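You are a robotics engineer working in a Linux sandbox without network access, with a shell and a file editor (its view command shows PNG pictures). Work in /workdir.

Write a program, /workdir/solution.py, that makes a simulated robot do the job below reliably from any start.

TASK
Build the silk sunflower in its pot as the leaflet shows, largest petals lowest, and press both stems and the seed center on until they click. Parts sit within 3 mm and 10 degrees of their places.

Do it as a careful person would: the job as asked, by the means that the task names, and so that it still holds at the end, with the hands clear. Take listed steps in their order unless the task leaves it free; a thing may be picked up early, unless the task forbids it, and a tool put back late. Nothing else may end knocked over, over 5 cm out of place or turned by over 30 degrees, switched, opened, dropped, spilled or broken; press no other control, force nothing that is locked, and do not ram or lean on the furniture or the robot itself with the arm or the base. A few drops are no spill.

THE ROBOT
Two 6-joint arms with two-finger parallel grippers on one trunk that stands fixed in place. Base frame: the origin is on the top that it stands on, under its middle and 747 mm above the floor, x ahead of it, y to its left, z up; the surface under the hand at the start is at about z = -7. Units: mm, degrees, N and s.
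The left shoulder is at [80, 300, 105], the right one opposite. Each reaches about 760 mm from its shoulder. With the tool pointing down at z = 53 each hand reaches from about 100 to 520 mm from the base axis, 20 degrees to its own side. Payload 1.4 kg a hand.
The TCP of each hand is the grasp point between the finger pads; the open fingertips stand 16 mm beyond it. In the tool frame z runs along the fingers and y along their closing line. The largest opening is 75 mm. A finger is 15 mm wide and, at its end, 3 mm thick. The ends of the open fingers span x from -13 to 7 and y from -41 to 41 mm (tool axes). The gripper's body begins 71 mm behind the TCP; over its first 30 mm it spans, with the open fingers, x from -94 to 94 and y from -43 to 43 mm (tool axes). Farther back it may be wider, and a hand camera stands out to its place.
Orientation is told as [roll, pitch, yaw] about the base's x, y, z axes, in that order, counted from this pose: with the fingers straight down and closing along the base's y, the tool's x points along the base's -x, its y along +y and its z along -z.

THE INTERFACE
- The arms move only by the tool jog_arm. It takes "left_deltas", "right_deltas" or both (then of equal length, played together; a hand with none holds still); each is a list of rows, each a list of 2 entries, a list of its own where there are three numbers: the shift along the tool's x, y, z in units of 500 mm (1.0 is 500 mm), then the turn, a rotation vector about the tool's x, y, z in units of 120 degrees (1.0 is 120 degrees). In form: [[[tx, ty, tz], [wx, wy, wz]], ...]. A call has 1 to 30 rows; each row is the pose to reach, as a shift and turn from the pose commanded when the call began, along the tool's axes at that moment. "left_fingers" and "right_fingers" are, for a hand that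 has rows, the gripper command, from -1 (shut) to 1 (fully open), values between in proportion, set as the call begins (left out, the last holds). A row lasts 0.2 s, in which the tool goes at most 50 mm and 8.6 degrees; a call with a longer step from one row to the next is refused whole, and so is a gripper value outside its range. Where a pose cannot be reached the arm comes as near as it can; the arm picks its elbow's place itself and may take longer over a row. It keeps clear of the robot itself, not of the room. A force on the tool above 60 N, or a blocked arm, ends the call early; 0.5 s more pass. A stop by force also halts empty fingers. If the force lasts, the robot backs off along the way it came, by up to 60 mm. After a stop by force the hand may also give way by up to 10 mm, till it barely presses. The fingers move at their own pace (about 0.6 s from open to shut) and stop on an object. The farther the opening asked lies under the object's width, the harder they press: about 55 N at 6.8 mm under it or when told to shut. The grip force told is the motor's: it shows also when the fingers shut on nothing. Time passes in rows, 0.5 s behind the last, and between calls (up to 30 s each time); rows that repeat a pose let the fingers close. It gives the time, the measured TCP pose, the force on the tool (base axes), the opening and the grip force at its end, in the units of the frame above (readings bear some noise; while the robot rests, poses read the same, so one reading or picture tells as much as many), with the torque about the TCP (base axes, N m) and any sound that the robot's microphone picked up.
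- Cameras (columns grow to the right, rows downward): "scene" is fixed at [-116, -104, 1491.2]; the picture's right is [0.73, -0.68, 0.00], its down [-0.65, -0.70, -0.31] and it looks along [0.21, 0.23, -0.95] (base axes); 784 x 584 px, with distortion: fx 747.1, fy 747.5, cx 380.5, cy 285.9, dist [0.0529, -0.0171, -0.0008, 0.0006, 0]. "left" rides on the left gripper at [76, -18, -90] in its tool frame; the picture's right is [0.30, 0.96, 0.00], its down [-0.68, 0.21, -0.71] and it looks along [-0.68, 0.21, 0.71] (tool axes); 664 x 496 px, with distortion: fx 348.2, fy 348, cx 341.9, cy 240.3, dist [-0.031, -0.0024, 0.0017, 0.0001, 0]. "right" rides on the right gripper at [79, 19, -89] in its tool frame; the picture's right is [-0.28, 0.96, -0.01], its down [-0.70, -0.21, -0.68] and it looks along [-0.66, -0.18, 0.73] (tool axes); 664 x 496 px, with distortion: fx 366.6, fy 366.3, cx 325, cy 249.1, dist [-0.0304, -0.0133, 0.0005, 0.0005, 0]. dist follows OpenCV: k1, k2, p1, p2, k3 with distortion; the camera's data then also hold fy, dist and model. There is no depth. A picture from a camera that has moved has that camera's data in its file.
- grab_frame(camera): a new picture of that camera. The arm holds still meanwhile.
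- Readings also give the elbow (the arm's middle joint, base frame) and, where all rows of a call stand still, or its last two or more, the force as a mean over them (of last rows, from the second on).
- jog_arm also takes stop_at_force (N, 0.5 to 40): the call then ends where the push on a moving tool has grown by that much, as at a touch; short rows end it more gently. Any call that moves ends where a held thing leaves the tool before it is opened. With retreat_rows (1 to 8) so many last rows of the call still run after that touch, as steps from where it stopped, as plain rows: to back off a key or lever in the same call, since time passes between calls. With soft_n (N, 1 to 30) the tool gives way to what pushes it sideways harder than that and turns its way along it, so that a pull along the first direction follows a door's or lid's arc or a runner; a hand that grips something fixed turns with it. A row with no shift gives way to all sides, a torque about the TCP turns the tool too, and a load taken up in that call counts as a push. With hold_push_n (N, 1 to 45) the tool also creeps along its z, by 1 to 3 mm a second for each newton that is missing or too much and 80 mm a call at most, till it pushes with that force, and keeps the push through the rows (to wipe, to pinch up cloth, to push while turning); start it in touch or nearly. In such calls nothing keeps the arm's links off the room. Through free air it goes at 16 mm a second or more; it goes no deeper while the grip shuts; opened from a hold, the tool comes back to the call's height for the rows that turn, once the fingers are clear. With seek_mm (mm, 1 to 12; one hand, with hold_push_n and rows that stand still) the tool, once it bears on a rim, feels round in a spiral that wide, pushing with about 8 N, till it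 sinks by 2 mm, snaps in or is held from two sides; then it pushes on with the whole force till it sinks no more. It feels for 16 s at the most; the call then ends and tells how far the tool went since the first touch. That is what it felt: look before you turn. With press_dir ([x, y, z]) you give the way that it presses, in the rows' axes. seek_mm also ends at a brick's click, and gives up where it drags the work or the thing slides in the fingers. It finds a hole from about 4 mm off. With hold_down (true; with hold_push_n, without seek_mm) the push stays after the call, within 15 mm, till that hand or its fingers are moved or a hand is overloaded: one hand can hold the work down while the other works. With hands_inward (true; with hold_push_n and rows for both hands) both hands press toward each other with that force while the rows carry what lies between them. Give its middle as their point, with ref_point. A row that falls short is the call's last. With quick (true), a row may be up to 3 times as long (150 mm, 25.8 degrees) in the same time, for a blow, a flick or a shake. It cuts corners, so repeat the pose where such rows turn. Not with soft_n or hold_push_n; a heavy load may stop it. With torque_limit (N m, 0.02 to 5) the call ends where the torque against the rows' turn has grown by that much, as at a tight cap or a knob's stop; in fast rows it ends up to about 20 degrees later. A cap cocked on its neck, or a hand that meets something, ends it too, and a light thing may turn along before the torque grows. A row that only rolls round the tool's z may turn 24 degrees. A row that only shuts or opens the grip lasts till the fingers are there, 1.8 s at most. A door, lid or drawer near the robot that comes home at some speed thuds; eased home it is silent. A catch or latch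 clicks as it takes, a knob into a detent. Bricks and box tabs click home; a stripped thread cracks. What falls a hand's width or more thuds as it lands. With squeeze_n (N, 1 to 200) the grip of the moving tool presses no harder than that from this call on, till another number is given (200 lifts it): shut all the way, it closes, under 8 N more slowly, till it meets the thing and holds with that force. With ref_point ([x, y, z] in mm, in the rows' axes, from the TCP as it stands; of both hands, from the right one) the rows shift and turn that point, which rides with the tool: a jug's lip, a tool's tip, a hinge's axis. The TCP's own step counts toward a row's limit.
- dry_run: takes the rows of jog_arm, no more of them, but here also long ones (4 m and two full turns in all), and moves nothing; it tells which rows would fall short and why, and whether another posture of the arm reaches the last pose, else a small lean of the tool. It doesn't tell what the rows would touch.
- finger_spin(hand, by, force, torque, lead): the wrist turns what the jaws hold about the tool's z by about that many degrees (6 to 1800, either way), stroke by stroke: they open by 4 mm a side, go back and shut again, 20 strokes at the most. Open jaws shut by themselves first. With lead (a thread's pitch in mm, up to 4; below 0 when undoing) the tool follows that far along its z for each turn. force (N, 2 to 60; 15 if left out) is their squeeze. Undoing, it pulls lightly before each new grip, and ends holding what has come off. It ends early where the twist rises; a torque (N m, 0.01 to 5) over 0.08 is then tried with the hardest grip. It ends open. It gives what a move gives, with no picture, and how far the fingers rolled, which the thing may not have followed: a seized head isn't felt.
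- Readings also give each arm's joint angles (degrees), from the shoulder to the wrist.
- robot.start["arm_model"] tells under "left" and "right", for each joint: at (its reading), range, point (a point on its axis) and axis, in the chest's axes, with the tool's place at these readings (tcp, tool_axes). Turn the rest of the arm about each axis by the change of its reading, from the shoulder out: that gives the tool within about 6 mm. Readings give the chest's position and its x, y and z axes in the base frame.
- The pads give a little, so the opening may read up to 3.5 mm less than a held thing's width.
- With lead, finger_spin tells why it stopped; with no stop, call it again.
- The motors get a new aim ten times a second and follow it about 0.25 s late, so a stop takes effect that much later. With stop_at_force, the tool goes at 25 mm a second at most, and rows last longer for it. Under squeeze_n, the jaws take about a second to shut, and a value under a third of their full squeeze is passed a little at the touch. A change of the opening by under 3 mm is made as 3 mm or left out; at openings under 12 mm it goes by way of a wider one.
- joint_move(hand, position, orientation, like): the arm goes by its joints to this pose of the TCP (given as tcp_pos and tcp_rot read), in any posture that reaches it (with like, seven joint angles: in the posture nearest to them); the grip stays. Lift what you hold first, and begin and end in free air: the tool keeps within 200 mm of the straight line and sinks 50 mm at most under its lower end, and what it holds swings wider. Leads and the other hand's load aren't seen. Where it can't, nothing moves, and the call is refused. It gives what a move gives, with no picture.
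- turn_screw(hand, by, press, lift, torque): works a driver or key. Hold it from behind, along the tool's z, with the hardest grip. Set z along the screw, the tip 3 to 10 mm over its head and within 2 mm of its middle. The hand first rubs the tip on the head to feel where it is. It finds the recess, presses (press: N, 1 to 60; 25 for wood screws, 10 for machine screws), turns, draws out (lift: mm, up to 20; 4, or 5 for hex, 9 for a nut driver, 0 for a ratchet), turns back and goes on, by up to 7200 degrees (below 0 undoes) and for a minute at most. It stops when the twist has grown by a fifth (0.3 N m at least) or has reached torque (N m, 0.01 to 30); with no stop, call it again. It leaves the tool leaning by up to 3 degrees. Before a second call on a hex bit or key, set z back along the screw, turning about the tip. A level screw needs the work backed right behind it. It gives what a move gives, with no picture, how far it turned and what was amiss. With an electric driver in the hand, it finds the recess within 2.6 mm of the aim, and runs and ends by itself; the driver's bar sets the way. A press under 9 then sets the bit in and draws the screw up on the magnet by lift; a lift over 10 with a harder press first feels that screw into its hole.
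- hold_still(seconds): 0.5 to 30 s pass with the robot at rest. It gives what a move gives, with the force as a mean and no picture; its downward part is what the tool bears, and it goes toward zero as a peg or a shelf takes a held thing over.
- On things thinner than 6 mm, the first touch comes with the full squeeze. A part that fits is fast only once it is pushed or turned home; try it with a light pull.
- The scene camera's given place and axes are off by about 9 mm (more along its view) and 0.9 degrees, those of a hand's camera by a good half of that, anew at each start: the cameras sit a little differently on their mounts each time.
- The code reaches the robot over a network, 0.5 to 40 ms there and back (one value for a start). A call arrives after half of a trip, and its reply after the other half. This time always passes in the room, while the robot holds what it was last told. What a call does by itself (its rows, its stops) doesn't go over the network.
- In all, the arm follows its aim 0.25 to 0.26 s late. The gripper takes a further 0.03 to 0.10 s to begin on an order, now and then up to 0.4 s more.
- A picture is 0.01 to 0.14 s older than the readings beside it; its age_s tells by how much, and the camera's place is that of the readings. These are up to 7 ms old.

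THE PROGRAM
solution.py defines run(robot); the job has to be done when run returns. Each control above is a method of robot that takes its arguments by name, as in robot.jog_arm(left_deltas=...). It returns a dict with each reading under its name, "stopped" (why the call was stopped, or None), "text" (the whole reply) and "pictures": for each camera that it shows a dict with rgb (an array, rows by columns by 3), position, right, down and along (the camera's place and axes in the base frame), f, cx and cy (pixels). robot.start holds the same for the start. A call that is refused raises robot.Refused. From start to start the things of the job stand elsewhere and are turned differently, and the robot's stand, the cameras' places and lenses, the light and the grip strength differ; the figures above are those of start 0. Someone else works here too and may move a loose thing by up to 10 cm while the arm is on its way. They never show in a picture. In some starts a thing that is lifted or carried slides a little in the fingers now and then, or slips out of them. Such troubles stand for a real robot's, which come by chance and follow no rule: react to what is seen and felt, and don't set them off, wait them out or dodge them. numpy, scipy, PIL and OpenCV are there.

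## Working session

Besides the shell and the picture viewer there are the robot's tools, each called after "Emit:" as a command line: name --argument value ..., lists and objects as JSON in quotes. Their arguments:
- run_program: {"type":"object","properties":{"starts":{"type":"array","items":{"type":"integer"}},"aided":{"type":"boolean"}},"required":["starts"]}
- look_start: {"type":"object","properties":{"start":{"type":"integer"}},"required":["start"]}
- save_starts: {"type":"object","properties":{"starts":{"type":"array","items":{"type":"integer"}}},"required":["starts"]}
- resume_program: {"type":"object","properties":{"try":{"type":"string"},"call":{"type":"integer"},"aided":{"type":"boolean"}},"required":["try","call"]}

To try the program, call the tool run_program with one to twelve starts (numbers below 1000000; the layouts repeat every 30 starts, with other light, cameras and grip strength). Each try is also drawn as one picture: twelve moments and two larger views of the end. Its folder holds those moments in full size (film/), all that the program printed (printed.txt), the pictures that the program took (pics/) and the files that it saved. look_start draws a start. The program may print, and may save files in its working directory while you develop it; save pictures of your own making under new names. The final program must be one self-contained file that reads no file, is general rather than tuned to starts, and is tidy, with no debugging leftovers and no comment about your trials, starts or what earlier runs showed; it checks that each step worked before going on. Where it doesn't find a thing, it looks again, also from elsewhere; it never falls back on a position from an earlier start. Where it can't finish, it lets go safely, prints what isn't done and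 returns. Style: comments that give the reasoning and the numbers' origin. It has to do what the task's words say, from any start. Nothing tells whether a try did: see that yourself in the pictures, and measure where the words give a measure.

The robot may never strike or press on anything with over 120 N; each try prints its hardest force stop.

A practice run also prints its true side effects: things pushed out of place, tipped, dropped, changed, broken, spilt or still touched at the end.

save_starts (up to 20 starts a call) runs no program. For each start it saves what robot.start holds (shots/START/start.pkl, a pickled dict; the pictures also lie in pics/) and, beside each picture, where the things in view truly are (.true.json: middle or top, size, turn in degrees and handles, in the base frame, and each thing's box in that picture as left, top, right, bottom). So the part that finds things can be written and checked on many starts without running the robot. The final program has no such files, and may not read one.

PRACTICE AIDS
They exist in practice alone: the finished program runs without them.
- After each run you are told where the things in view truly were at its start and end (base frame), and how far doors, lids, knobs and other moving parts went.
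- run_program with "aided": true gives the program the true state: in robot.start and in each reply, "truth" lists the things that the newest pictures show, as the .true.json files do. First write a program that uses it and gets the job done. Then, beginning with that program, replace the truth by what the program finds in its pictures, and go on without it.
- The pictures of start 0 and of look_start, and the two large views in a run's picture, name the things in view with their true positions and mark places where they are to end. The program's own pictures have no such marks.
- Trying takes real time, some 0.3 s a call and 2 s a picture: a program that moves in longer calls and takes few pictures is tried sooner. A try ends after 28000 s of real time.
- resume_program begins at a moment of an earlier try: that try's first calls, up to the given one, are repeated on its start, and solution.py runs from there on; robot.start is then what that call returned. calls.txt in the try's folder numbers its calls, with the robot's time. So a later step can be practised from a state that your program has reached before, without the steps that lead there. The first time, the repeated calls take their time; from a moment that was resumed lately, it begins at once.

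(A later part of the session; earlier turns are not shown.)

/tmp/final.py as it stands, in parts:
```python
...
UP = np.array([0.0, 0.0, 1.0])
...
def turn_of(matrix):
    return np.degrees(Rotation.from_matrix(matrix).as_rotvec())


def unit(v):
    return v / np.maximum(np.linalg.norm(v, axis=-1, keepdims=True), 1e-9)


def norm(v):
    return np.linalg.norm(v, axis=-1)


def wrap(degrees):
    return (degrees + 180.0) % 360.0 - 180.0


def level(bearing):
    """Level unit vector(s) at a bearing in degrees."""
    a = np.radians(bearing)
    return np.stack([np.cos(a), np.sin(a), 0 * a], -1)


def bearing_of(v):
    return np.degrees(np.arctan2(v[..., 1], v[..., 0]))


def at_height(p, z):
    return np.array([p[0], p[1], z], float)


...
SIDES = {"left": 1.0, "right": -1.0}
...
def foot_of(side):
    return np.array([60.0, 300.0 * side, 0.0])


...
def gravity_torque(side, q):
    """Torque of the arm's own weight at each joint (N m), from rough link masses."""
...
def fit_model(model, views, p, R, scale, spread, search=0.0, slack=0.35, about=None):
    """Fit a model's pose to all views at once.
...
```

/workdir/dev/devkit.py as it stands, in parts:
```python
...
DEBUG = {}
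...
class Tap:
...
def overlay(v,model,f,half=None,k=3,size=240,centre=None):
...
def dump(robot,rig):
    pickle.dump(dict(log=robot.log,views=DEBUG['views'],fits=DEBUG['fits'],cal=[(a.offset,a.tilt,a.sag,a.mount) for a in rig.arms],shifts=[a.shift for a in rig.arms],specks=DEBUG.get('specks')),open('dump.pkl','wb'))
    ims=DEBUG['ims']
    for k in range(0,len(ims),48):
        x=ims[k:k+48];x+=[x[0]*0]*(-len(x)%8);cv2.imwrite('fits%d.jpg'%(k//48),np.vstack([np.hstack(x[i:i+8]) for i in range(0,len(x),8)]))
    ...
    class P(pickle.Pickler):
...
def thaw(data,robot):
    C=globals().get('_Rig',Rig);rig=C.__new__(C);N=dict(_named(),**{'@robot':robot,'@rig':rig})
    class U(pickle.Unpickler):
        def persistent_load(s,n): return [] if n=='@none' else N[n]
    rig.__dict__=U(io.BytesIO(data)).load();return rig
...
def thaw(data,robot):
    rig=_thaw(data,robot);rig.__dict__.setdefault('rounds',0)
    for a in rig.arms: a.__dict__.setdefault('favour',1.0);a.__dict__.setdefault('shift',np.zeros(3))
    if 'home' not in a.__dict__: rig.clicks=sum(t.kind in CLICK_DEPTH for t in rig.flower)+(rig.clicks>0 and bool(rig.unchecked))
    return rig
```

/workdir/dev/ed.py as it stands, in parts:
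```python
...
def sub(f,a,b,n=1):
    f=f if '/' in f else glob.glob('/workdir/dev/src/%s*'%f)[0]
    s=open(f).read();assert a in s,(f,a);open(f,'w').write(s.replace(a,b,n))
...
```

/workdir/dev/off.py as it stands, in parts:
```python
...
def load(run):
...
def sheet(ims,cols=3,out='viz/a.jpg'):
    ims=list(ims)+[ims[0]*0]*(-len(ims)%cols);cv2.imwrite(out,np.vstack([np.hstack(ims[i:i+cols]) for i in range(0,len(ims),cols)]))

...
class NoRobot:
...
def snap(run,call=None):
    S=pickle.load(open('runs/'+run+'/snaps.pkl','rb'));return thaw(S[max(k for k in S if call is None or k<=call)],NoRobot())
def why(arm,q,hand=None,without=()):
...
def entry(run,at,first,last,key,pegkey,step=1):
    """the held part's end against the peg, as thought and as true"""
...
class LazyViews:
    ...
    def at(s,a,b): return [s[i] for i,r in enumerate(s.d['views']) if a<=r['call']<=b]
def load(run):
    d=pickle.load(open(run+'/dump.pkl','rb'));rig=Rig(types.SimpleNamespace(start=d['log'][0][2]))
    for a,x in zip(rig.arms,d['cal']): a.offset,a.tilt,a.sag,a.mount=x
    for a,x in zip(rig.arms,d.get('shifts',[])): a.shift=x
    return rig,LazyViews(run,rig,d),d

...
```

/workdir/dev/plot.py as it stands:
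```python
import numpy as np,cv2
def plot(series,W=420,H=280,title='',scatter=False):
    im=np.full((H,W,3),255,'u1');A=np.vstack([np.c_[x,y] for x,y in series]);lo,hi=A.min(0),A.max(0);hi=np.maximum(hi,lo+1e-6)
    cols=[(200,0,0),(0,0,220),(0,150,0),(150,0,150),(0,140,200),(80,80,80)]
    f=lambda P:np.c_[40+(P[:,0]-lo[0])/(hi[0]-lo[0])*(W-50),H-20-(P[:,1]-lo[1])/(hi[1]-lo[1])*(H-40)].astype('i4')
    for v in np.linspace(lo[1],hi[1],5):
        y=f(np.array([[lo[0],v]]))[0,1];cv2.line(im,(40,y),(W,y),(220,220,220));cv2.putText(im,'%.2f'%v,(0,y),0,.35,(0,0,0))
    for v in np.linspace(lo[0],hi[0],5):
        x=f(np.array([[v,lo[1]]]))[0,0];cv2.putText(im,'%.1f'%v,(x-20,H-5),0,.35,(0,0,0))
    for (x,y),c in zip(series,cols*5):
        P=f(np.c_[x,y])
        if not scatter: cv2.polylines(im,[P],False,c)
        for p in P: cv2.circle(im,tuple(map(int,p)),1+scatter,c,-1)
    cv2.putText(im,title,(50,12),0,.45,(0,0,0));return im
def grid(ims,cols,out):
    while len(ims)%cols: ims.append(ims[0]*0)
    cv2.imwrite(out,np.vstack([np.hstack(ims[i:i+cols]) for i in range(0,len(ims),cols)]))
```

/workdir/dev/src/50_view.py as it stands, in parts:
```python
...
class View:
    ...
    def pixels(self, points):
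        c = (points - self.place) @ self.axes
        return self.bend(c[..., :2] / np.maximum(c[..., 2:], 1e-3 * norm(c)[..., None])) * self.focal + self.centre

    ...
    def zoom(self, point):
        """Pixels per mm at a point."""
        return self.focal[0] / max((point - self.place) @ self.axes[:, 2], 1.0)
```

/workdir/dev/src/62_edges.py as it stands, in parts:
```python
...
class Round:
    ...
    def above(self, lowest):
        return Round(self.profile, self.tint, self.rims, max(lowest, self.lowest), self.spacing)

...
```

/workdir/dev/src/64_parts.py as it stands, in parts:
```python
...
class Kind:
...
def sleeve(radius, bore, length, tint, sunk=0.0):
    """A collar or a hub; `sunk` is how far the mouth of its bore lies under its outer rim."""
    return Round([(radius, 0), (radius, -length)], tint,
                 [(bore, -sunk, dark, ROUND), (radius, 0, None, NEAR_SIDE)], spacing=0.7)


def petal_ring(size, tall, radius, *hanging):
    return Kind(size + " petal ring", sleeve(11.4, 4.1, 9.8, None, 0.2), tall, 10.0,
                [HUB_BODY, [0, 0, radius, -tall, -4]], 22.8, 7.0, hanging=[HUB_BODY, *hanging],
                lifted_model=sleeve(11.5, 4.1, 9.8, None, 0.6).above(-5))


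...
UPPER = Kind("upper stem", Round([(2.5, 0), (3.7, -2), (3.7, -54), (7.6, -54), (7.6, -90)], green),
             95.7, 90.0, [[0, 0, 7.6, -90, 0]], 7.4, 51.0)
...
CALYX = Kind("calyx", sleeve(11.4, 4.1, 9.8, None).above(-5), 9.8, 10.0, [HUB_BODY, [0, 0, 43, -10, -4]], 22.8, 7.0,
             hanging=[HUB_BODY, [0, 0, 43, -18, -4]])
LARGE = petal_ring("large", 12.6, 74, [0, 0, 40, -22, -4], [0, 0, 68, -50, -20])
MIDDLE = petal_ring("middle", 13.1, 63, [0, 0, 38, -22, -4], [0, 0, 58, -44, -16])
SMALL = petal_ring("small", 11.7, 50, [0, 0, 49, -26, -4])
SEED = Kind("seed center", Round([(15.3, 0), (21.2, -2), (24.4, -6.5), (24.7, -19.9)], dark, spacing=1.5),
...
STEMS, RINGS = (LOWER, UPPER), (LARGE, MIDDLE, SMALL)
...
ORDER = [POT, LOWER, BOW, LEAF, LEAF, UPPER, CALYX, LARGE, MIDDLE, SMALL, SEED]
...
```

```bash
cd /workdir && cat > /tmp/t.py <<'EOF'
from off import *
entry('055_start129',814,818,842,'small','upper',2)
entry('055_start129',886,1018,1034,'small','upper',2)
d=pickle.load(open('runs/055_start129/dump.pkl','rb'))
for i in (127,128,129,131,142,143,144,146,158,159,160,162,175,176,177,179): print(i,d['fits'][i][0],d['fits'][i][2])
for t in d['log'][0][2]['truth']: print(t['name'],t['centre'],t['foot_top_z'],t['size'])
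print(d['cal'][0]);print(d['log'][0][2]['left_tcp_pos'])
rig,V,d=load('runs/055_start129');print(rig.arms[0].told_mount)
for v in V.at(785,819): print(v.call,v.reading,v.play,v.steady,gravity_torque(1,v.reading))
EOF
PYTHONPATH=$PYTHONPATH:dev python3 /tmp/t.py
```

```text
818 [ 2.1 -4.9 25.1] lag [-0.2  0.3  0.3] F [ 1 -1  0] true [ 9 -6 66] tilt 1 peg [311 209]
820 [ 0.2 -2.  18.4] lag [-0.6  0.5 -0.5] F [ 1 -2  3] true [ 7 -3 59] tilt 1 peg [311 209]
822 [ 0.3  1.8 10.7] lag [-0.5  0.6 -1.2] F [ 1 -1  2] true [ 7  1 51] tilt 1 peg [311 209]
824 [1.4 1.5 5.6] lag [-0.6  0.6 -1.2] F [2 1 3] true [ 8  1 47] tilt 1 peg [311 209]
826 [1.5 1.4 3.2] lag [-0.7  0.5 -1.2] F [2 0 2] true [ 8  1 44] tilt 1 peg [311 209]
828 [ 1.6 -0.2  3.3] lag [-0.4  0.4 -0.9] F [2 0 4] true [ 8 -1 44] tilt 0 peg [311 209]
830 [ 1.7 -0.2  3.3] lag [-0.4  0.8 -0.9] F [1 0 3] true [ 9 -1 44] tilt 0 peg [311 209]
832 [ 2.2 -0.5  3.2] lag [ 0.1  0.6 -0.2] F [1 2 5] true [ 9 -2 44] tilt 2 peg [311 209]
834 [ 2.5 -0.8  3.2] lag [0.1 0.9 0.2] F [0 0 5] true [10 -2 44] tilt 2 peg [311 209]
836 [ 2.4 -0.6  3.2] lag [0.  1.2 0.5] F [ 1 -1  5] true [ 9 -2 44] tilt 3 peg [311 209]
838 [ 2.6 -0.3  3.1] lag [-0.1  1.6  0.8] F [ 0 -2  4] true [ 9 -2 44] tilt 3 peg [311 210]
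840 [ 2.3 -0.1  3.2] lag [0.4 1.4 1.7] F [ 1 -2  5] true [ 9 -2 44] tilt 4 peg [311 210]
1018 [-4.3  2.3  6.4] lag [-0.1 -0.3 -0.3] F [-1  0 -2] true [ 3  2 47] tilt 2 peg [311 209]
1020 [-4.9  0.2  6.1] lag [-0.1  0.2 -0.8] F [1 0 2] true [ 3  0 47] tilt 2 peg [311 209]
1022 [-4.5  0.1  4.5] lag [-0.4  0.6 -1.2] F [1 0 2] true [ 3  0 45] tilt 2 peg [311 209]
1024 [-3.8 -0.1  3.1] lag [-0.6  1.  -1.4] F [ 0 -1  3] true [ 3  0 44] tilt 2 peg [312 209]
1026 [-3.8  0.5  2.9] lag [ 0.   0.9 -0.9] F [ 0 -2  3] true [ 3  0 44] tilt 1 peg [312 209]
1028 [-3.4  0.8  2.9] lag [ 0.2  1.1 -0.7] F [-1 -1  4] true [ 3  0 44] tilt 2 peg [312 209]
1030 [-3.3  0.7  2.2] lag [ 0.2  1.3 -0.5] F [-1 -1  4] true [ 2  0 44] tilt 2 peg [313 209]
1032 [-5.3  1.5 -5.6] lag [ 0.2  0.5 -0.7] F [ 0 -1  0] true [-1  0 35] tilt 1 peg [314 210]
1034 [ -4.9   1.5 -14.8] lag [-0.2  0.7 -1.1] F [ 0 -1  1] true [-1  0 26] tilt 1 peg [314 210]
127 548 [526.25 366.25   9.57]
128 550 [527.94 368.4    8.56]
129 552 [529.47 369.29   7.22]
131 584 [526.3  370.84  28.51]
142 636 [318.75 411.25  12.34]
143 638 [317.14 416.01  11.97]
144 640 [317.75 416.23  12.08]
146 651 [313.9  415.8   59.35]
158 721 [138.75 498.75  12.83]
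159 723 [134.22 503.22  12.35]
160 725 [134.51 503.11  11.25]
162 736 [133.25 499.61  54.17]
175 787 [608.75 483.75  11.45]
176 789 [602.49 483.71  15.81]
177 791 [604.1  485.67  14.83]
179 814 [601.15 483.22  36.19]
weighted cream planter [299.0, 207.0, 32.0] [-2.0, 65.0] [100.0, 100.0, 66.0]
red bow collar [395.0, -63.0, 6.0] [-2.0, 14.0] [86.0, 54.0, 15.0]
silk leaf [125.0, -22.0, 6.0] [-2.0, 14.0] [102.0, 54.0, 15.0]
silk leaf [308.0, -298.0, 6.0] [-2.0, 14.0] [102.0, 54.0, 15.0]
green calyx [528.0, 368.0, 2.0] [-3.0, 8.0] [84.0, 80.0, 9.0]
large petal ring [318.0, 416.0, 4.0] [-4.0, 11.0] [146.0, 139.0, 18.0]
middle petal ring [134.0, 502.0, 5.0] [-2.0, 12.0] [124.0, 118.0, 13.0]
small petal ring [608.0, 485.0, 3.0] [-4.0, 10.0] [98.0, 94.0, 11.0]
long lower stem [350.0, 47.0, 51.0] [4.0, 99.0] [17.0, 17.0, 95.0]
thick upper stem [416.0, 41.0, 49.0] [4.0, 94.0] [15.0, 15.0, 90.0]
brown seed center [155.0, 122.0, 8.0] [-2.0, 18.0] [49.0, 49.0, 20.0]
stem block [383.0, 44.0, 15.0] [-2.0, 32.0] [57.0, 123.0, 34.0]
leaflet [589.0, -70.0, 125.0] [-2.0, 252.0] [401.0, 184.0, 253.0]
(array([ 0.08,  0.55,  0.03, -4.95,  1.08,  6.57]), array([[ 1.  ,  0.  , -0.02],
       [ 0.  ,  1.  ,  0.  ],
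       [ 0.02, -0.  ,  1.  ]]), array([0.  , 0.05, 0.06, 0.28, 0.87, 1.  ]), (array([  82.15,  -16.64, -105.4 ]), array([[ 0.25, -0.68, -0.68],
       [ 0.96,  0.25,  0.11],
       [ 0.1 , -0.69,  0.72]])))
[396.6, 294.5, 130.1]
(array([ 78.05, -19.54, -94.8 ]), array([[ 0.25, -0.68, -0.69],
       [ 0.96,  0.25,  0.1 ],
       [ 0.1 , -0.69,  0.72]]))
785 [  7.01 -25.79 107.72  58.78  69.94 -24.42] [ 0.14  0.01 -0.    0.    0.06  0.04] True [0.   1.85 5.34 0.98 0.15 0.  ]
787 [-16.32  53.69  50.9   40.7  100.64   6.85] [ 0.14 -0.01  0.    0.   -0.06 -0.04] True [ 0.   12.05  5.58  0.89 -0.09  0.  ]
789 [-20.37  54.36  47.51  47.28  61.85 -40.41] [ 0.14 -0.01  0.   -0.    0.06  0.04] True [ 0.   11.99  5.47  0.78  0.23  0.  ]
791 [-17.68  49.34  58.44  38.97  91.2   -5.76] [-0.14  0.01 -0.    0.   -0.06 -0.04] True [ 0.   11.63  5.54  0.86 -0.01  0.  ]
814 [-17.17  48.7   60.62  36.38  92.02  -5.02] [-0.01  0.01  0.   -0.    0.06 -0.04] True [ 0.   11.58  5.56  0.88 -0.02  0.  ]
816 [-26.45  -3.24  92.61  80.04  38.85 -77.05] [ 0.14  0.01 -0.   -0.    0.06  0.04] True [0.   4.35 4.8  0.25 0.45 0.  ]
819 [ 17.75 -19.02  98.49  64.3   86.79  -8.19] [ 0.14  0.01  0.    0.   -0.06 -0.04] True [0.   2.6  5.21 0.93 0.02 0.  ]
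```

```bash
cd /workdir && cat > /tmp/t.py <<'EOF'
from off import *
rig,V,d=load('runs/055_start129');s=.988
for k in (584,651,736,814,1040): print(k,d['log'][k-1][2]['left_gripper_width'])
ims=[]
for kind,p,calls in ((LARGE,[317.5,416.2,12],(636,640)),(MIDDLE,[135,502.5,11.2],(721,725)),(SMALL,[604,485,14],(787,791))):
    vs=V.at(*calls)
    for v in vs:
        f=fit_model(kind.model,[v],np.array(p,float),np.eye(3),s,[20,20,20,2,2,0,0],10.)
        print(kind.name,v.call,f.p,f.shares,'dist %.0f'%norm(f.p-v.place),v.pixels(f.p),DEBUG['fitx'][7:],turn_of(f.R))
        ims.append(overlay(v,kind.model,f,half=17*v.zoom(f.p),centre=f.p-5*UP,size=400))
    f=fit_model(kind.model,vs,np.array(p,float),np.eye(3),s,[20,20,20,2,2,0,0.1],10.);print('  all',f.p,f.shares,f.scale,DEBUG['fitx'][7:])
sheet(ims,3)
EOF
PYTHONPATH=$PYTHONPATH:dev python3 /tmp/t.py
```

```text
584 22.4
651 22.4
736 21.8
814 22.4
1040 22.4
large petal ring 636 [317.13 416.03  11.96] [np.float64(0.9241706161137441)] dist 134 [440.69 110.15] [-0.02  0.09 -0.1  -0.03] [-0.19 -0.1   0.  ]
large petal ring 638 [318.6  416.11  12.02] [np.float64(0.990521327014218)] dist 138 [291.05 122.89] [-0.04  0.05 -0.08 -0.03] [-0.05  0.18  0.  ]
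large petal ring 640 [316.87 416.19  11.87] [np.float64(0.990521327014218)] dist 169 [360.8   78.19] [-0.05  0.02 -0.25  0.01] [0.01 0.01 0.  ]
  all [317.64 416.29  11.83] [np.float64(0.943127962085308), np.float64(0.990521327014218), np.float64(0.990521327014218)] 0.9887286395884032 [ 0.44 -0.82 -0.05  0.12  0.02  2.52 -0.15 -0.3   0.81 -0.92 -0.22  0.14]
middle petal ring 721 [134.21 503.25  12.32] [np.float64(0.981042654028436)] dist 154 [465.94 119.97] [-0.06 -0.06 -0.14  0.08] [ 0.62 -0.4   0.  ]
middle petal ring 723 [134.96 501.8   11.66] [np.float64(0.9671361502347418)] dist 136 [478.63 110.07] [ 0.02 -0.01  0.   -0.01] [ 1.23 -0.92  0.  ]
middle petal ring 725 [135.72 501.67  11.09] [np.float64(0.971830985915493)] dist 161 [363.13  71.14] [ 0.01 -0.04 -0.16  0.12] [ 0.38 -0.53  0.  ]
  all [134.94 503.61  10.4 ] [np.float64(0.976303317535545), np.float64(0.9342723004694836), np.float64(0.9765258215962441)] 1.0022367832939303 [ 0.98  2.03 -0.16 -0.06  2.22  0.63  0.01  0.09 -0.9  -2.05 -0.16  0.13]
small petal ring 787 [602.33 483.58  15.91] [np.float64(0.9342723004694836)] dist 133 [360.29 118.25] [-0.04  0.14 -0.16 -0.19] [0.51 0.69 0.  ]
small petal ring 789 [602.   486.18  16.14] [np.float64(0.9061032863849765)] dist 132 [449.93  97.6 ] [ 0.02  0.18 -0.03 -0.13] [ 1.05 -0.51 -0.  ]
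small petal ring 791 [604.02 484.18  13.21] [np.float64(0.9241706161137441)] dist 153 [336.34 142.85] [-0.02  0.05 -0.24 -0.17] [0.16 0.63 0.  ]
  all [605.67 485.76  13.48] [np.float64(0.9295774647887324), np.float64(0.92018779342723), np.float64(0.909952606635071)] 1.016042709109659 [ 1.15  1.67 -0.12 -0.17  0.61  2.5  -0.03  0.04 -1.03 -3.1  -0.31 -0.32]
```

View /workdir/viz/a.jpg

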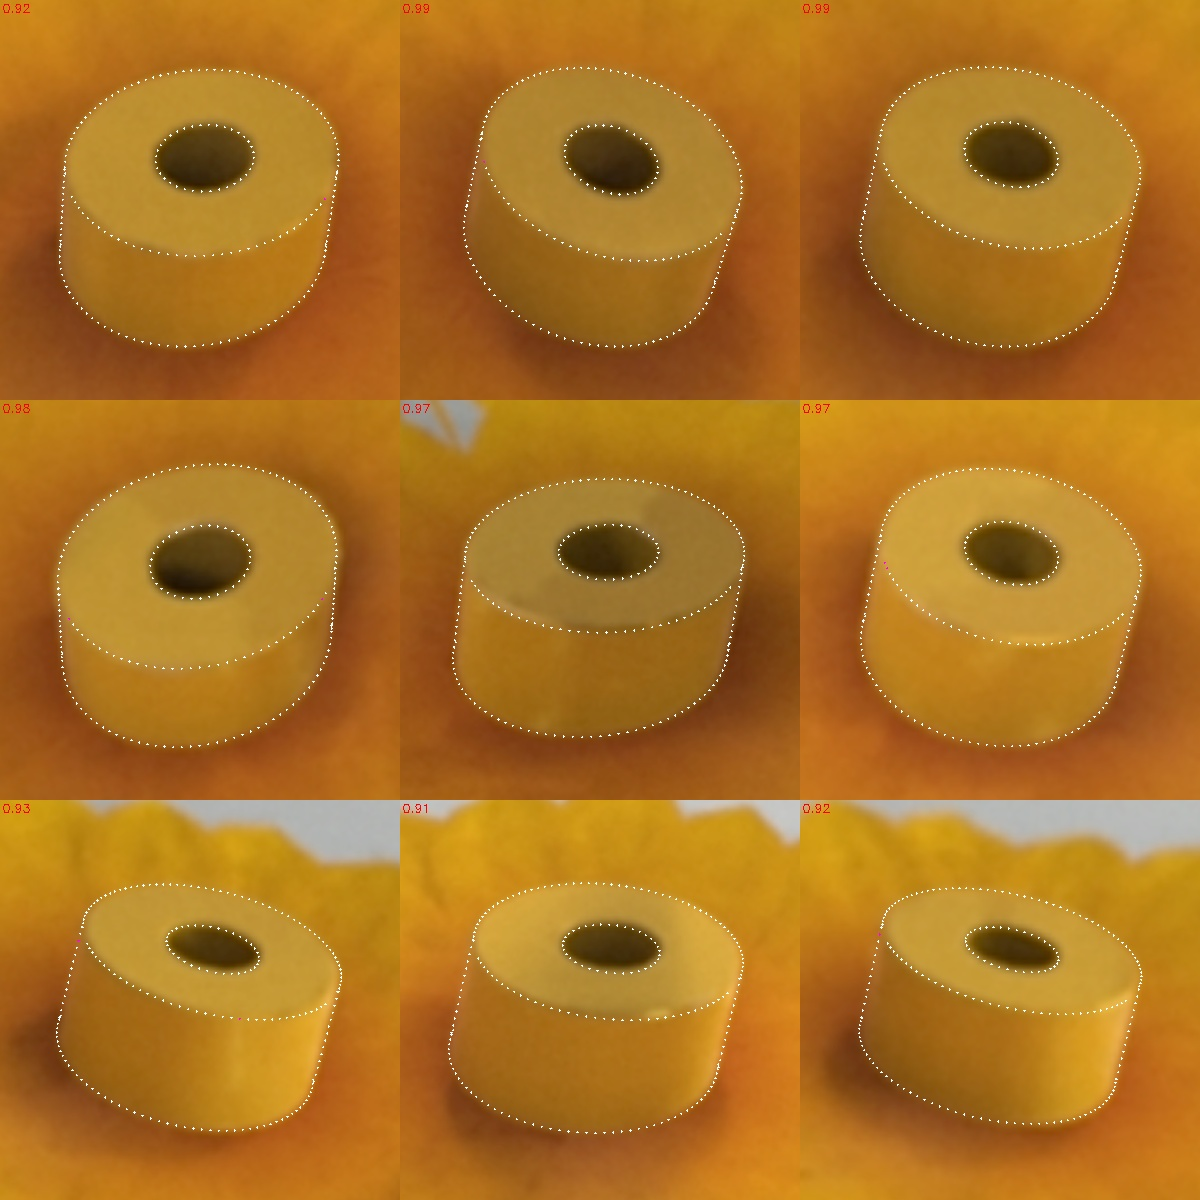

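```bash
cd /workdir && sed -n 151,193p dev/src/62_edges.py; cat > /tmp/t.py <<'EOF'
from off import *
import re
rows=[]
for run in sorted(glob.glob('runs/04[67]_*')+glob.glob('runs/055_*')):
    rig,V,d=load(run);L=open(run+'/notes.txt').read().split('\n');done=set()
    for i,l in enumerate(L):
        m=re.match(r'(.*ring|calyx) (left|right) score',l);n=m and re.match(r' +fit#(\d+) \[(\d+)\]',L[i+1])
        if not n or m[1] in done: continue
        done.add(m[1]);kind=[k for k in ORDER if k.name==m[1]][0];F=d['fits'][int(n[1])];ids=d['fits'][int(n[1])-1][1]+F[1];s=F[4]
        T=[t for t in d['log'][F[0]][2].get('truth',[]) if m[1] in t['name']]
        if not T: continue
        for j in ids:
            v=V[j];out=[]
            for model in (kind.model,kind.model.above(-8)):
                f=fit_model(model,[v],F[2],np.eye(3),s,[20,20,20,2,2,0,0],5.);out.append(norm(f.p-v.place))
            ray=unit(f.p-v.place);true=at_height(T[0]['centre'],T[0]['foot_top_z'][1])
            rows.append((run[-3:],kind.name,np.degrees(np.arcsin(-ray[2])),*out,(true-v.place)@ray,norm(F[2]-v.place)))
pickle.dump(rows,open('/tmp/rows.pkl','wb'))
for k in (CALYX,)+RINGS:
    for a,b in ((0,36),(36,45),(45,55),(55,90)):
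        X=np.array([r[3:] for r in rows if r[1]==k.name and a<=r[2]<b])
        if len(X): print(k.name,a,b,len(X),'full-true %.1f+-%.1f'%((X[:,0]-X[:,2]).mean(),(X[:,0]-X[:,2]).std()),'top-true %.1f+-%.1f'%((X[:,1]-X[:,2]).mean(),(X[:,1]-X[:,2]).std()),'stereo-true %.1f+-%.1f'%((X[:,3]-X[:,2]).mean(),(X[:,3]-X[:,2]).std()))
for r in rows:
    if r[0]=='129': print(r[:2],np.round(r[2:],1))
EOF
PYTHONPATH=$PYTHONPATH:dev python3 /tmp/t.py
```

```text
class Round:
    """A turned part: its profile as (radius, height) from the middle of its top, downward."""

    def __init__(self, profile, tint, rims=(), lowest=-np.inf, spacing=1.0):
        self.profile, self.tint, self.spacing = np.array(profile, float), tint, spacing
        self.rims = rims  # circles on its top: radius, height, tint of the inner side, arc (degrees)
        self.lowest = lowest  # the outline is not looked for below this height

    def above(self, lowest):
        return Round(self.profile, self.tint, self.rims, max(lowest, self.lowest), self.spacing)

    def covers(self, eye, points):
        """Whether the lines from the eye through the points meet the part."""
        tall = np.diff(self.profile[:, 1]) < 0
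        (r0, z0), (r1, z1) = self.profile[:-1][tall].T, self.profile[1:][tall].T
        rays = points - eye
        run = rays[:, None, :2] / np.where(np.abs(rays[:, 2]) < 1e-3, 1e-3, rays[:, 2])[:, None, None]
        start, change = eye[:2] + run * (z0 - eye[2])[:, None], run * (z1 - z0)[:, None]
        a, b = (change ** 2).sum(2) - (r1 - r0) ** 2, (start * change).sum(2) - r0 * (r1 - r0)
        c, u = (start ** 2).sum(2) - r0 ** 2, np.clip(-b / np.maximum(a, 1e-9), 0, 1)
        return (np.minimum(np.minimum(c, a + 2 * b + c), (a * u + 2 * b) * u + c) < 0).any(1)

    def circle(self, eye, radius, z, arc=(0, 180)):
        angles = np.linspace(-180, 180, max(int(6.3 * radius / self.spacing), 30), endpoint=False)
        angles = angles[(np.abs(angles) >= arc[0]) & (np.abs(angles) <= arc[1])] + bearing_of(eye)
        return radius * level(angles) + z * UP, level(angles + 90), level(angles)

    def edges(self, eye):
        parts = [self.circle(eye, r, z)[:2] for r, z in self.profile]
        for (r0, z0), (r1, z1) in zip(self.profile, self.profile[1:]):
            if z0 - z1 > 3:
                cosine = (r0 + (r1 - r0) * (eye[2] - z0) / (z1 - z0)) / max(norm(eye[:2]), 1e-3)
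                shares = np.linspace(0, 1, int((z0 - z1) / self.spacing) + 2)[1:-1, None]
                for sign in (1, -1) if abs(cosine) < 1 else ():
                    out = level(bearing_of(eye) + sign * np.degrees(np.arccos(cosine)))
                    top, bottom = r0 * out + z0 * UP, r1 * out + z1 * UP
                    parts.append((top + shares * (bottom - top), np.tile(unit(bottom - top), (len(shares), 1))))
        points, tangents = (np.vstack(column) for column in zip(*parts))
        across = unit(np.cross(tangents, points - eye))
        one, other = self.covers(eye, points + 0.1 * across), self.covers(eye, points - 0.1 * across)
        outline = Edges(points, tangents, np.where(one[:, None], -across, across), self.tint)
        return ([outline.keep((one != other) & (points[:, 2] > self.lowest))]
                + [Edges(*self.circle(eye, r, z, arc), tint) for r, z, tint, arc in self.rims if eye[2] > z + 5])
calyx 0 36 32 full-true 1.6+-1.4 top-true 1.6+-1.4 stereo-true 0.9+-1.5
calyx 36 45 29 full-true 0.6+-3.1 top-true 0.6+-3.1 stereo-true 0.6+-2.1
calyx 45 55 5 full-true 0.3+-0.4 top-true 0.3+-0.4 stereo-true 0.3+-1.0
large petal ring 0 36 13 full-true 0.4+-1.9 top-true 0.7+-2.1 stereo-true 1.9+-2.3
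large petal ring 36 45 39 full-true 0.1+-1.1 top-true 0.2+-1.1 stereo-true 0.4+-1.1
large petal ring 45 55 13 full-true 0.5+-0.8 top-true 0.3+-1.0 stereo-true 0.6+-0.6
large petal ring 55 90 1 full-true -0.7+-0.0 top-true -1.6+-0.0 stereo-true -0.5+-0.0
middle petal ring 0 36 17 full-true 0.4+-1.3 top-true 0.1+-1.7 stereo-true 1.2+-1.3
middle petal ring 36 45 36 full-true 0.1+-0.9 top-true -0.6+-0.8 stereo-true 0.3+-0.7
middle petal ring 45 55 10 full-true 0.1+-1.0 top-true -1.2+-1.2 stereo-true 0.0+-1.1
small petal ring 0 36 24 full-true -2.5+-1.9 top-true -0.4+-1.7 stereo-true -0.6+-1.8
small petal ring 36 45 31 full-true -1.3+-1.2 top-true -0.2+-1.2 stereo-true -0.1+-1.2
small petal ring 45 55 7 full-true 0.1+-1.7 top-true 0.8+-1.9 stereo-true 1.0+-1.7
small petal ring 55 90 1 full-true 2.9+-0.0 top-true 4.3+-0.0 stereo-true 4.0+-0.0
('129', 'calyx') [ 43.1 133.5 133.5 133.6 135.5]
('129', 'calyx') [ 33.6 124.  124.  123.  123.8]
('129', 'calyx') [ 33.7 156.2 156.2 156.5 158.4]
('129', 'large petal ring') [ 41.9 134.  134.1 135.1 134.3]
('129', 'large petal ring') [ 41.6 137.7 138.1 137.9 137. ]
('129', 'large petal ring') [ 37.7 168.9 169.3 170.1 169.3]
('129', 'middle petal ring') [ 46.8 153.8 151.7 153.3 154.6]
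('129', 'middle petal ring') [ 32.7 136.1 135.6 136.4 137.5]
('129', 'middle petal ring') [ 35.9 161.  159.7 160.9 162.2]
('129', 'small petal ring') [ 26.1 132.6 135.8 139.8 135.4]
('129', 'small petal ring') [ 27.5 132.  134.1 140.2 134.5]
('129', 'small petal ring') [ 24.6 152.8 157.3 157.7 152.7]
```

```bash
cd /workdir && cat > /tmp/t.py <<'EOF'
from off import *
import re
rows=[];hold=[]
LS=(9.8,10.1,10.4,10.7)
for run in sorted(glob.glob('runs/04[67]_*')+glob.glob('runs/055_*')):
    rig,V,d=load(run);L=open(run+'/notes.txt').read().split('\n');done=set()
    for i,l in enumerate(L):
        m=re.match(r'(.*ring|calyx) (left|right) score',l);n=m and re.match(r' +fit#(\d+) \[(\d+)\]',L[i+1])
        if not n or m[1] in done: continue
        done.add(m[1]);kind=[k for k in ORDER if k.name==m[1]][0];F=d['fits'][int(n[1])];ids=d['fits'][int(n[1])-1][1]+F[1];s=F[4]
        T=[t for t in d['log'][F[0]][2].get('truth',[]) if m[1] in t['name']]
        H=d['fits'][int(n[1])+2]
        if len(H[6])==3:
            v=V[H[1][0]];f0,f1=(fit_model(kind.lifted_model,[v],H[2],H[3],s,[a,3,3,.4,.4,0,b],*H[6]) for a,b in((.2,.01),(6,0)))
            hold.append((run[-3:],kind.name,(f1.p-H[2])@H[6][2][1][:,0],f0.share,f1.share,f1.hits/f0.hits))
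        if not T or kind is not SMALL: continue
        for j in ids:
            v=V[j];out=[];sh=[]
            for l in LS:
                f=fit_model(sleeve(11.4,4.1,l,None,.2),[v],F[2],np.eye(3),s,[20,20,20,2,2,0,0],5.);out.append(norm(f.p-v.place));sh.append(f.share)
            ray=unit(f.p-v.place);true=at_height(T[0]['centre'],T[0]['foot_top_z'][1])
            rows.append((run[-3:],np.degrees(np.arcsin(-ray[2])),np.array(out)-(true-v.place)@ray,sh))
for a,b in ((0,30),(30,36),(36,45),(45,90)):
    S=[r for r in rows if a<=r[1]<b];print(a,b,len(S),np.median([r[2] for r in S],0),np.std([r[2] for r in S],0),np.mean([r[3] for r in S],0))
for r in rows:
    if r[0]=='129': print(r[1:3])
for k in (CALYX,)+RINGS:
    print(k.name,' '.join('%s:%.1f(%.2f)'%(h[0],h[2],h[5]) for h in hold if h[1]==k.name))
EOF
PYTHONPATH=$PYTHONPATH:dev python3 /tmp/t.py
```

```text
0 30 10 [-1.78 -1.69 -0.01  2.06] [2.57 2.27 2.25 2.34] [0.91 0.96 0.96 0.94]
30 36 14 [-1.84 -0.94  0.64  1.8 ] [0.85 0.99 1.08 1.16] [0.96 0.97 0.98 0.97]
36 45 31 [-1.06 -0.21  0.87  1.9 ] [1.17 1.23 1.27 1.21] [0.96 0.97 0.97 0.96]
45 90 8 [0.35 0.66 1.36 2.14] [1.84 1.87 1.86 1.87] [0.95 0.96 0.96 0.97]
(np.float64(26.017175624431466), array([-7.22, -6.09, -4.17, -2.32]))
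(np.float64(27.45881276604126), array([-8.17, -7.3 , -6.31, -4.76]))
(np.float64(24.61519384206164), array([-4.89, -3.17, -0.97,  1.11]))
calyx 103:0.7(0.99) 104:3.0(1.01) 105:0.4(1.00) 106:1.8(0.96) 107:-2.7(0.99) 108:-4.5(0.99) 109:0.3(1.00) 110:2.1(0.98) 111:-3.3(1.07) 112:-0.8(1.00) 113:2.2(0.97) 114:-0.8(1.01) 115:-2.3(0.99) 116:0.6(1.00) 117:1.0(1.01) 118:1.8(0.96) 119:1.0(0.99) 120:-2.3(1.00) 121:-2.2(0.93) 122:-0.3(1.00) 124:-0.6(1.00) 129:1.2(0.98)
large petal ring 103:-0.1(1.00) 104:0.9(1.02) 105:3.1(1.00) 106:-3.3(1.01) 107:0.3(1.00) 108:2.7(1.00) 109:1.2(1.00) 110:-1.7(1.00) 111:-0.1(1.01) 112:-1.6(0.97) 113:-0.5(1.01) 114:6.0(1.00) 115:0.3(1.00) 116:-0.1(0.99) 117:2.9(1.02) 118:-0.5(1.01) 119:-1.3(0.98) 120:0.3(1.04) 121:1.8(0.99) 122:1.0(1.01) 124:0.1(1.00) 129:0.6(1.00)
middle petal ring 103:0.5(0.94) 104:0.6(1.03) 105:-3.4(1.07) 106:-2.4(1.05) 107:0.6(1.01) 108:0.6(1.01) 109:1.4(0.98) 110:0.3(1.01) 111:-2.3(1.00) 112:-0.3(1.01) 113:5.1(0.97) 114:-1.6(1.00) 115:0.2(1.00) 116:1.3(0.99) 118:-3.9(0.99) 119:-0.9(1.01) 120:4.4(1.04) 121:-4.3(1.15) 122:-3.7(1.06) 124:-1.6(0.99) 129:-0.6(1.00)
small petal ring 103:-2.1(1.06) 104:1.2(1.00) 105:0.8(1.00) 106:-2.8(1.02) 107:-0.1(1.01) 108:-0.5(1.00) 109:-3.9(1.06) 110:-1.2(1.01) 111:0.7(0.99) 112:-4.2(1.01) 113:-2.1(1.03) 114:-0.4(1.00) 115:0.1(0.99) 116:-1.9(1.04) 118:2.5(1.00) 119:0.9(1.00) 120:-1.8(1.01) 121:-1.6(1.02) 122:-2.9(1.01) 124:-1.9(0.99) 129:1.8(0.93)
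```

```bash
cd /workdir && cat dev/ed.py; cat > /tmp/e.py <<'EOF'
from ed import *
sub('64_parts','''def petal_ring(size, tall, radius, *hanging):
    return Kind(size + " petal ring", sleeve(11.4, 4.1, 9.8, None, 0.2), tall, 10.0,''','''def petal_ring(size, tall, bare, radius, *hanging):
    """`bare` is how much of the hub's side shows over the petals."""
    return Kind(size + " petal ring", sleeve(11.4, 4.1, bare, None, 0.2), tall, 10.0,''')
sub('64_parts','"large", 12.6, 74','"large", 12.6, 9.8, 74')
sub('64_parts','"middle", 13.1, 63','"middle", 13.1, 9.8, 63')
sub('64_parts','"small", 11.7, 50','"small", 11.7, 10.35, 50')
EOF
PYTHONPATH=$PYTHONPATH:dev python3 /tmp/e.py
cat > /tmp/t.py <<'EOF'
from off import *
import re
rows=[]
for run in sorted(glob.glob('runs/04[2-7]_*')+glob.glob('runs/055_*')+glob.glob('runs/03[6-9]_*')+glob.glob('runs/040_*')):
  try:
    rig,V,d=load(run);L=open(run+'/notes.txt').read().split('\n');done=set();S=pickle.load(open(run+'/snaps.pkl','rb'))
    for i,l in enumerate(L):
        m=re.match(r'(.*ring|calyx|seed center) (left|right) score .* yaw (.*)',l);n=m and re.match(r' +fit#(\d+) \[(\d+)\]',L[i+1])
        if not n or m[1] in done: continue
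        done.add(m[1]);kind=[k for k in ORDER if k.name==m[1]][0];F=d['fits'][int(n[1])];G=d['fits'][int(n[1])-1];s=F[4]
        reach=norm((F[2]-foot_of(SIDES[m[2]]))[:2])
        if reach<480: continue
        at=min(k for k in S if k>F[0]);R=thaw(S[at],NoRobot());arm=[a for a in R.arms if a.held is not None]
        if not arm: continue
        arm=arm[0];H=[f for f in d['fits'] if f[0]>at and len(f[6])==3][0];P=[f for f in d['fits'] if at<f[0]<H[0]][-1]
        T=d['log'][H[0]][2].get('truth',[]);t=[x for x in T if m[1] in x['name']];u=[x for x in T if 'upper' in x['name']]
        if not t or not u: continue
        peg=fit_model(UPPER.model.above(P[9]),[V[j] for j in P[1]],*P[2:6],*P[6]).p
        hv=V[H[1][0]];fwd=level(bearing_of(hv.tool[1][:,1])-90)
        err=((np.array(t[0]['centre'])-u[0]['centre'])-(H[2]-peg))@fwd
        v=V[F[1][0]];ah=level(float(m[3]));old=kind.model if kind is not SMALL else sleeve(11.4,4.1,9.8,None,.2)
        used=fit_model(old,[v],*F[2:6],*F[6]).p
        st=fit_model(kind.model,[V[j] for j in G[1]],*G[2:6],*G[6])
        outs=[fit_model(kind.model,[v],st.p,st.R,s,[*sp,.2,.2,0,0],se).p for sp,se in(([.8,.8,.3],3.5),([.8]*3,3.5),([1.5]*3,5.),([8]*3,10.))]
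        e=[err-(o-used)@ah for o in outs];rows.append(e)
        if np.abs(e).max()>2: print(run[5:],m[1][:6],'%.0f'%reach,'was %.1f'%err,np.round(e,1),(outs[-1]-st.p).round(1))
  except Exception as x: print(run,repr(x)[:60])
rows=np.array(rows);print(len(rows),rows.mean(0),rows.std(0))
EOF
PYTHONPATH=$PYTHONPATH:dev python3 /tmp/t.py
```

```text
import glob
def sub(f,a,b,n=1):
    f=f if '/' in f else glob.glob('/workdir/dev/src/%s*'%f)[0]
    s=open(f).read();assert a in s,(f,a);open(f,'w').write(s.replace(a,b,n))
def cut(f,a,b,new):
    """replace from a up to (not including) b; b None = to the end"""
    f=f if '/' in f else glob.glob('/workdir/dev/src/%s*'%f)[0]
    s=open(f).read();i=s.index(a);j=len(s) if b is None else s.index(b,i+1);open(f,'w').write(s[:i]+new+s[j:])
036_start29 seed c 523 was 4.6 [2.8 2.7 2.6 2.5] [ 0.3 -0.3 -0.5]
runs/036_start39 FileNotFoundError(2, 'No such file or directory')
036_start41 calyx 495 was 1.6 [-1.9 -1.7 -1.9 -2.5] [ 1.1 -0.4 -0.1]
036_start50 calyx 601 was -0.5 [-4.5 -4.  -4.  -4.1] [0.  1.1 1.1]
036_start56 calyx 583 was -0.8 [-4.9 -4.6 -5.  -5.9] [2.4 1.  0.4]
036_start56 large  535 was 0.2 [-2.7 -2.4 -2.3 -2.1] [-0.4 -0.   0.8]
runs/036_start63 IndexError('list index out of range')
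036_start87 calyx 577 was 0.9 [-3.  -2.6 -2.8 -3.1] [ 0.8 -0.5  0.5]
037_start39 small  592 was 7.9 [4.  3.1 2.4 1.3] [ 2.1 -0.3 -2.8]
037_start64 calyx 510 was 1.2 [-2.6 -2.2 -2.2 -2.3] [ 0.5 -0.2  0.7]
037_start67 small  585 was 6.3 [1.8 2.3 2.6 2.9] [-0.6 -0.6  1.5]
037_start68 calyx 571 was -0.5 [-3.6 -3.8 -3.8 -3.9] [ 0.2  0.  -0.4]
037_start79 calyx 568 was 1.3 [-2.5 -2.5 -2.8 -3.4] [ 1.  -0.6 -0.6]
037_start88 middle 582 was 1.0 [-2.1 -1.9 -1.4 -0.6] [-1.5 -0.   1.4]
039_start39 small  573 was 4.5 [ 3.8  1.9  0.2 -2.5] [ 5.3 -1.1 -5.9]
039_start67 small  601 was 3.7 [5.2 5.5 6.3 7.4] [-1.8  3.3  1.6]
039_start69 small  576 was 4.2 [3.2 3.  2.7 2.4] [ 1.  -0.5 -0.7]
040_start89 calyx 522 was 1.8 [ 1.8  2.6  3.  -1.9] [ 7.2  7.1 -5. ]
040_start89 seed c 521 was 1.9 [1.9 2.1 2.  2. ] [ 0.2 -0.4  0.4]
runs/043_start93 FileNotFoundError(2, 'No such file or directory')
046_start103 large  582 was -0.9 [-0.9 -0.9  0.3  2.2] [-3.2 -3.4  2.1]
046_start104 calyx 575 was 2.2 [2.2 2.5 2.5 2.4] [0.2 0.3 0.6]
046_start106 calyx 516 was 2.1 [2.1 2.1 2.2 2.4] [-0.2 -0.4  0. ]
046_start109 middle 522 was 1.0 [1.  0.9 1.3 2.1] [-1.4 -1.1  0.6]
046_start110 calyx 609 was 4.0 [4.  4.1 3.8 2.9] [ 1.4  0.5 -0.5]
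047_start119 calyx 524 was 0.3 [ 0.3  1.5  2.2 -0.3] [ 4.6  7.  -1.9]
055_start129 small  575 was 7.9 [6.9 5.9 5.1 4. ] [ 2.5 -0.4 -2.9]
79 [0.27 0.38 0.38 0.21] [1.93 1.8  1.79 1.89]
```

```bash
cd /workdir && cat > /tmp/t.py <<'EOF'
from off import *
X=[];N=[];S=[]
for run in sorted(glob.glob('runs/04[67]_*')+glob.glob('runs/055_*')+glob.glob('runs/039_start[36][79]')):
    d=pickle.load(open(run+'/dump.pkl','rb'));T=d['log'][0][2]['truth']
    x=[([max(t['size']) for t in T if n in t['name']]+[np.nan])[0] for n in ('planter','bow','silk leaf','calyx','large','middle','small','lower','upper','block')]
    X.append(x);N.append(run[5:]);S.append(d['fits'][-1][4])
X=np.array(X);S=np.array(S);ref=np.nanmean(X/S[:,None],0);print(ref)
for n,x,s in zip(N,X,S): print(n,'%.3f %.3f'%(s,np.nanmean(x/ref)),(100*(x/ref/np.nanmean(x/ref)-1)).round(1))
EOF
PYTHONPATH=$PYTHONPATH:dev python3 /tmp/t.py
```

```text
[100.2   86.83 102.99  84.32 146.62 124.61  98.93  95.46  90.21 124.01]
039_start39 0.995 0.994 [ 0.4 -0.4 -0.4  0.2  0.2  0.1 -0.4  0.1  0.4 -0.2]
039_start67 0.973 0.971 [-0.3 -0.3  0.   0.2 -0.2  0.  -0.   0.4  0.5 -0.3]
039_start69 0.994 0.994 [ 0.4 -0.4 -0.4  0.2  0.2  0.1 -0.4  0.1  0.4 -0.2]
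046_start103 0.992 0.992 [-0.4 -0.2 -0.2  0.4 -0.4  0.3 -0.2  0.3  0.5 -0.1]
046_start104 1.020 1.018 [ 0.  -0.4  0.2  0.2 -0.2  0.1  0.3 -0.2  0.2 -0.2]
046_start105 1.022 1.022 [-0.4  0.3 -0.2 -0.2  0.1 -0.2 -0.1  0.5 -0.2  0.2]
046_start106 1.001 1.002 [-0.4  0.  -0.2  0.6  0.1  0.1 -0.1  0.4 -0.4 -0.2]
046_start107 0.974 0.974 [ 0.4  0.5 -0.3 -0.2  0.1 -0.3 -0.4 -0.   0.1  0.2]
046_start108 1.021 1.021 [-0.3  0.4 -0.1 -0.1  0.2 -0.1  0.  -0.4 -0.1  0.3]
046_start109 0.972 0.977 [ 0.1  0.2  0.4 -0.5 -0.2  0.2  0.4 -0.3 -0.2 -0.1]
046_start110 1.016 1.012 [ 0.6  0.1 -0.2 -0.4 -0.3 -0.1 -0.1  0.4 -0.3  0.4]
046_start111 0.977 0.977 [ 0.1  0.2  0.4 -0.5 -0.2  0.2  0.4 -0.3 -0.2 -0.1]
046_start112 1.034 1.035 [ 0.3  0.2  0.4 -0.3  0.2  0.  -0.4  0.2 -0.4 -0.3]
047_start113 0.988 0.987 [ 0.1  0.3  0.3 -0.3  0.1 -0.   0.3 -0.3 -0.1 -0.4]
047_start114 1.039 1.040 [-0.2 -0.3 -0.1  0.4 -0.3  0.3  0.1 -0.3  0.2  0. ]
047_start115 0.999 1.000 [-0.2  0.2  0.1 -0.3  0.3  0.4  0.1 -0.4 -0.2  0. ]
047_start116 0.998 0.997 [ 0.1 -0.6  0.3 -0.1 -0.1 -0.2  0.4 -0.2  0.1  0.3]
047_start117 0.980 0.979 [-0.1  0.   0.2  0.6  0.3  0.   0.2 -0.5 -0.4 -0.3]
047_start118 1.035 1.035 [ 0.3  0.2  0.4 -0.3  0.2  0.1 -0.3  nan -0.4 -0.2]
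047_start119 1.023 1.022 [-0.4  0.3 -0.2 -0.2  0.1 -0.2 -0.1  0.5 -0.2  0.2]
047_start120 0.970 0.971 [-0.4 -0.4 -0.   0.1 -0.3 -0.  -0.1  0.3  0.4  0.4]
047_start121 1.045 1.046 [ 0.1  0.2  0.2 -0.3 -0.3 -0.3  0.5  0.1 -0.4  0.2]
047_start122 1.034 1.030 [-0.2  0.6 -0.1  0.1 -0.  -0.3  0.1 -0.4  0.1  0.2]
055_start124 1.030 1.029 [-0.1 -0.4  0.   0.3  0.1 -0.2  0.2 -0.2  0.2  0.3]
055_start129 0.988 0.994 [ 0.4 -0.4 -0.4  0.2  0.2  0.1 -0.4  0.1  0.4 -0.2]
```

```bash
cd /workdir && cat > /tmp/t.py <<'EOF'
from off import *
import re
n=0
for run in sorted(glob.glob('runs/03[5-9]_*')+glob.glob('runs/04[0-7]_*')+glob.glob('runs/055_*')):
    if not os.path.exists(run+'/dump.pkl') or not os.path.exists(run+'/notes.txt'): continue
    d=pickle.load(open(run+'/dump.pkl','rb'));L=open(run+'/notes.txt').read()
    ins=[(m[1],int(m[3]),int(m[2])) for m in re.finditer(r'\n(.*): .* mm high, (\d+) degrees askew, leans \d+ (\d+)',L)]
    b=[c for k,c,a in ins if k=='bow'];lv=[c for k,c,a in ins if k=='leaf']
    if not b or not lv: continue
    n+=1;Y=[(k,t['yaw']) for k,e in enumerate(d['log']) if k>=b[-1] for t in e[2].get('truth') or [] if 'bow' in t['name']]
    if not Y: continue
    ev=[];last=Y[0]
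    for k,y in Y:
        if abs(wrap(y-last[1]))>=3: ev.append((k,int(wrap(y-Y[0][1]))));last=(k,y)
    a0=[a for k,c,a in ins if k=='bow']
    if ev and abs(ev[-1][1])>4 or a0[0]>8: print(run[5:],'bow askew',a0,b,'leaves',lv,ev[:3],ev[-1:])
print(n)
EOF
PYTHONPATH=$PYTHONPATH:dev python3 /tmp/t.py
```

```text
037_start65 bow askew [31, 1] [270, 302] leaves [384, 461] [] []
037_start68 bow askew [27, 34] [281, 313] leaves [376, 449, 485] [] []
039_start39 bow askew [13] [282] leaves [366, 482] [] []
039_start75 bow askew [46, 46, 1] [276, 283, 320] leaves [386, 466] [] []
040_start82 bow askew [13] [369] leaves [455, 555] [] []
047_start119 bow askew [0] [261] leaves [353, 384, 466] [(374, 8)] [(374, 8)]
62
```

```bash
cd /workdir && cat > /tmp/t.py <<'EOF'
from off import *
for run,a,b in (('037_start65',260,271),('037_start68',272,282),('037_start68',303,314),('039_start75',266,277),('040_start82',360,370)):
    d=pickle.load(open('runs/'+run+'/dump.pkl','rb'))
    print(run,[(k,int(t['yaw']),t['tilt'],int(t['centre'][2]),int(min(e[2].get('left_gripper_width',0),e[2].get('right_gripper_width',0)))) for k,e in enumerate(d['log']) if a<=k<=b for t in e[2].get('truth') or [] if 'bow' in t['name']])
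EOF
PYTHONPATH=$PYTHONPATH:dev python3 /tmp/t.py; grep grab runs/054_start124/calls.txt | awk '$1>225 && $1<400 {printf "%s ",$1}'
```

```text
037_start65 [(260, -22, 3, 79, 21), (261, -22, 4, 79, 21), (262, -22, 4, 79, 21), (263, -22, 4, 79, 0), (264, -22, 4, 79, 21), (265, 13, 2, 80, 37), (266, 12, 0, 79, 37), (267, 12, 0, 79, 74), (268, 12, 0, 79, 0), (269, 12, 0, 79, 74), (270, 12, 0, 79, 0), (271, 12, 0, 79, 54)]
037_start68 [(272, -161, 2, 83, 22), (273, -161, 2, 82, 22), (274, -161, 2, 82, 0), (275, -161, 2, 82, 22), (276, 171, 0, 82, 40), (277, 171, 0, 82, 40), (278, 171, 0, 82, 74), (279, 171, 0, 82, 0), (280, 171, 0, 82, 74), (281, 171, 0, 82, 0), (282, 171, 0, 82, 55)]
037_start68 [(303, -161, 4, 81, 23), (304, -161, 4, 81, 23), (305, -161, 4, 81, 23), (306, -161, 4, 81, 23), (307, -161, 4, 81, 23), (308, 168, 0, 82, 39), (309, 168, 0, 82, 39), (310, 168, 0, 82, 74), (311, 168, 0, 82, 0), (312, 168, 0, 82, 74), (313, 168, 0, 82, 0), (314, 168, 0, 82, 74)]
039_start75 [(266, 124, 1, 84, 22), (267, 124, 1, 84, 22), (268, 124, 1, 83, 22), (269, 124, 1, 83, 0), (270, 124, 1, 83, 22), (271, 167, 1, 82, 38), (272, 166, 0, 82, 38), (273, 166, 0, 82, 74), (274, 166, 0, 82, 0), (275, 166, 0, 82, 74), (276, 166, 0, 82, 0), (277, 166, 0, 82, 74)]
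040_start82 [(360, -120, 1, 81, 22), (361, -120, 0, 80, 22), (362, -120, 0, 80, 0), (363, -120, 0, 80, 22), (364, -133, 0, 80, 38), (365, -133, 0, 80, 38), (366, -133, 0, 80, 74), (367, -133, 0, 80, 0), (368, -133, 0, 80, 74), (369, -133, 0, 80, 0), (370, -133, 0, 80, 74)]
234 237 239 279 284 286 290 292 294 296 298 300 313 315 317 375 380 382 384 386 388 
```

```bash
cd /workdir && cat > solution.py <<'EOF'
def run(robot):
    r = robot.grab_frame(camera="left")
    print(robot.start.get("left_tcp_pos"), robot.start.get("left_force"), [(t["name"][:8], t["centre"], t["yaw"], t["tilt"]) for t in r["truth"] if any(k in t["name"] for k in ("bow", "planter", "lower"))])
EOF
```

```text
(no output)
```

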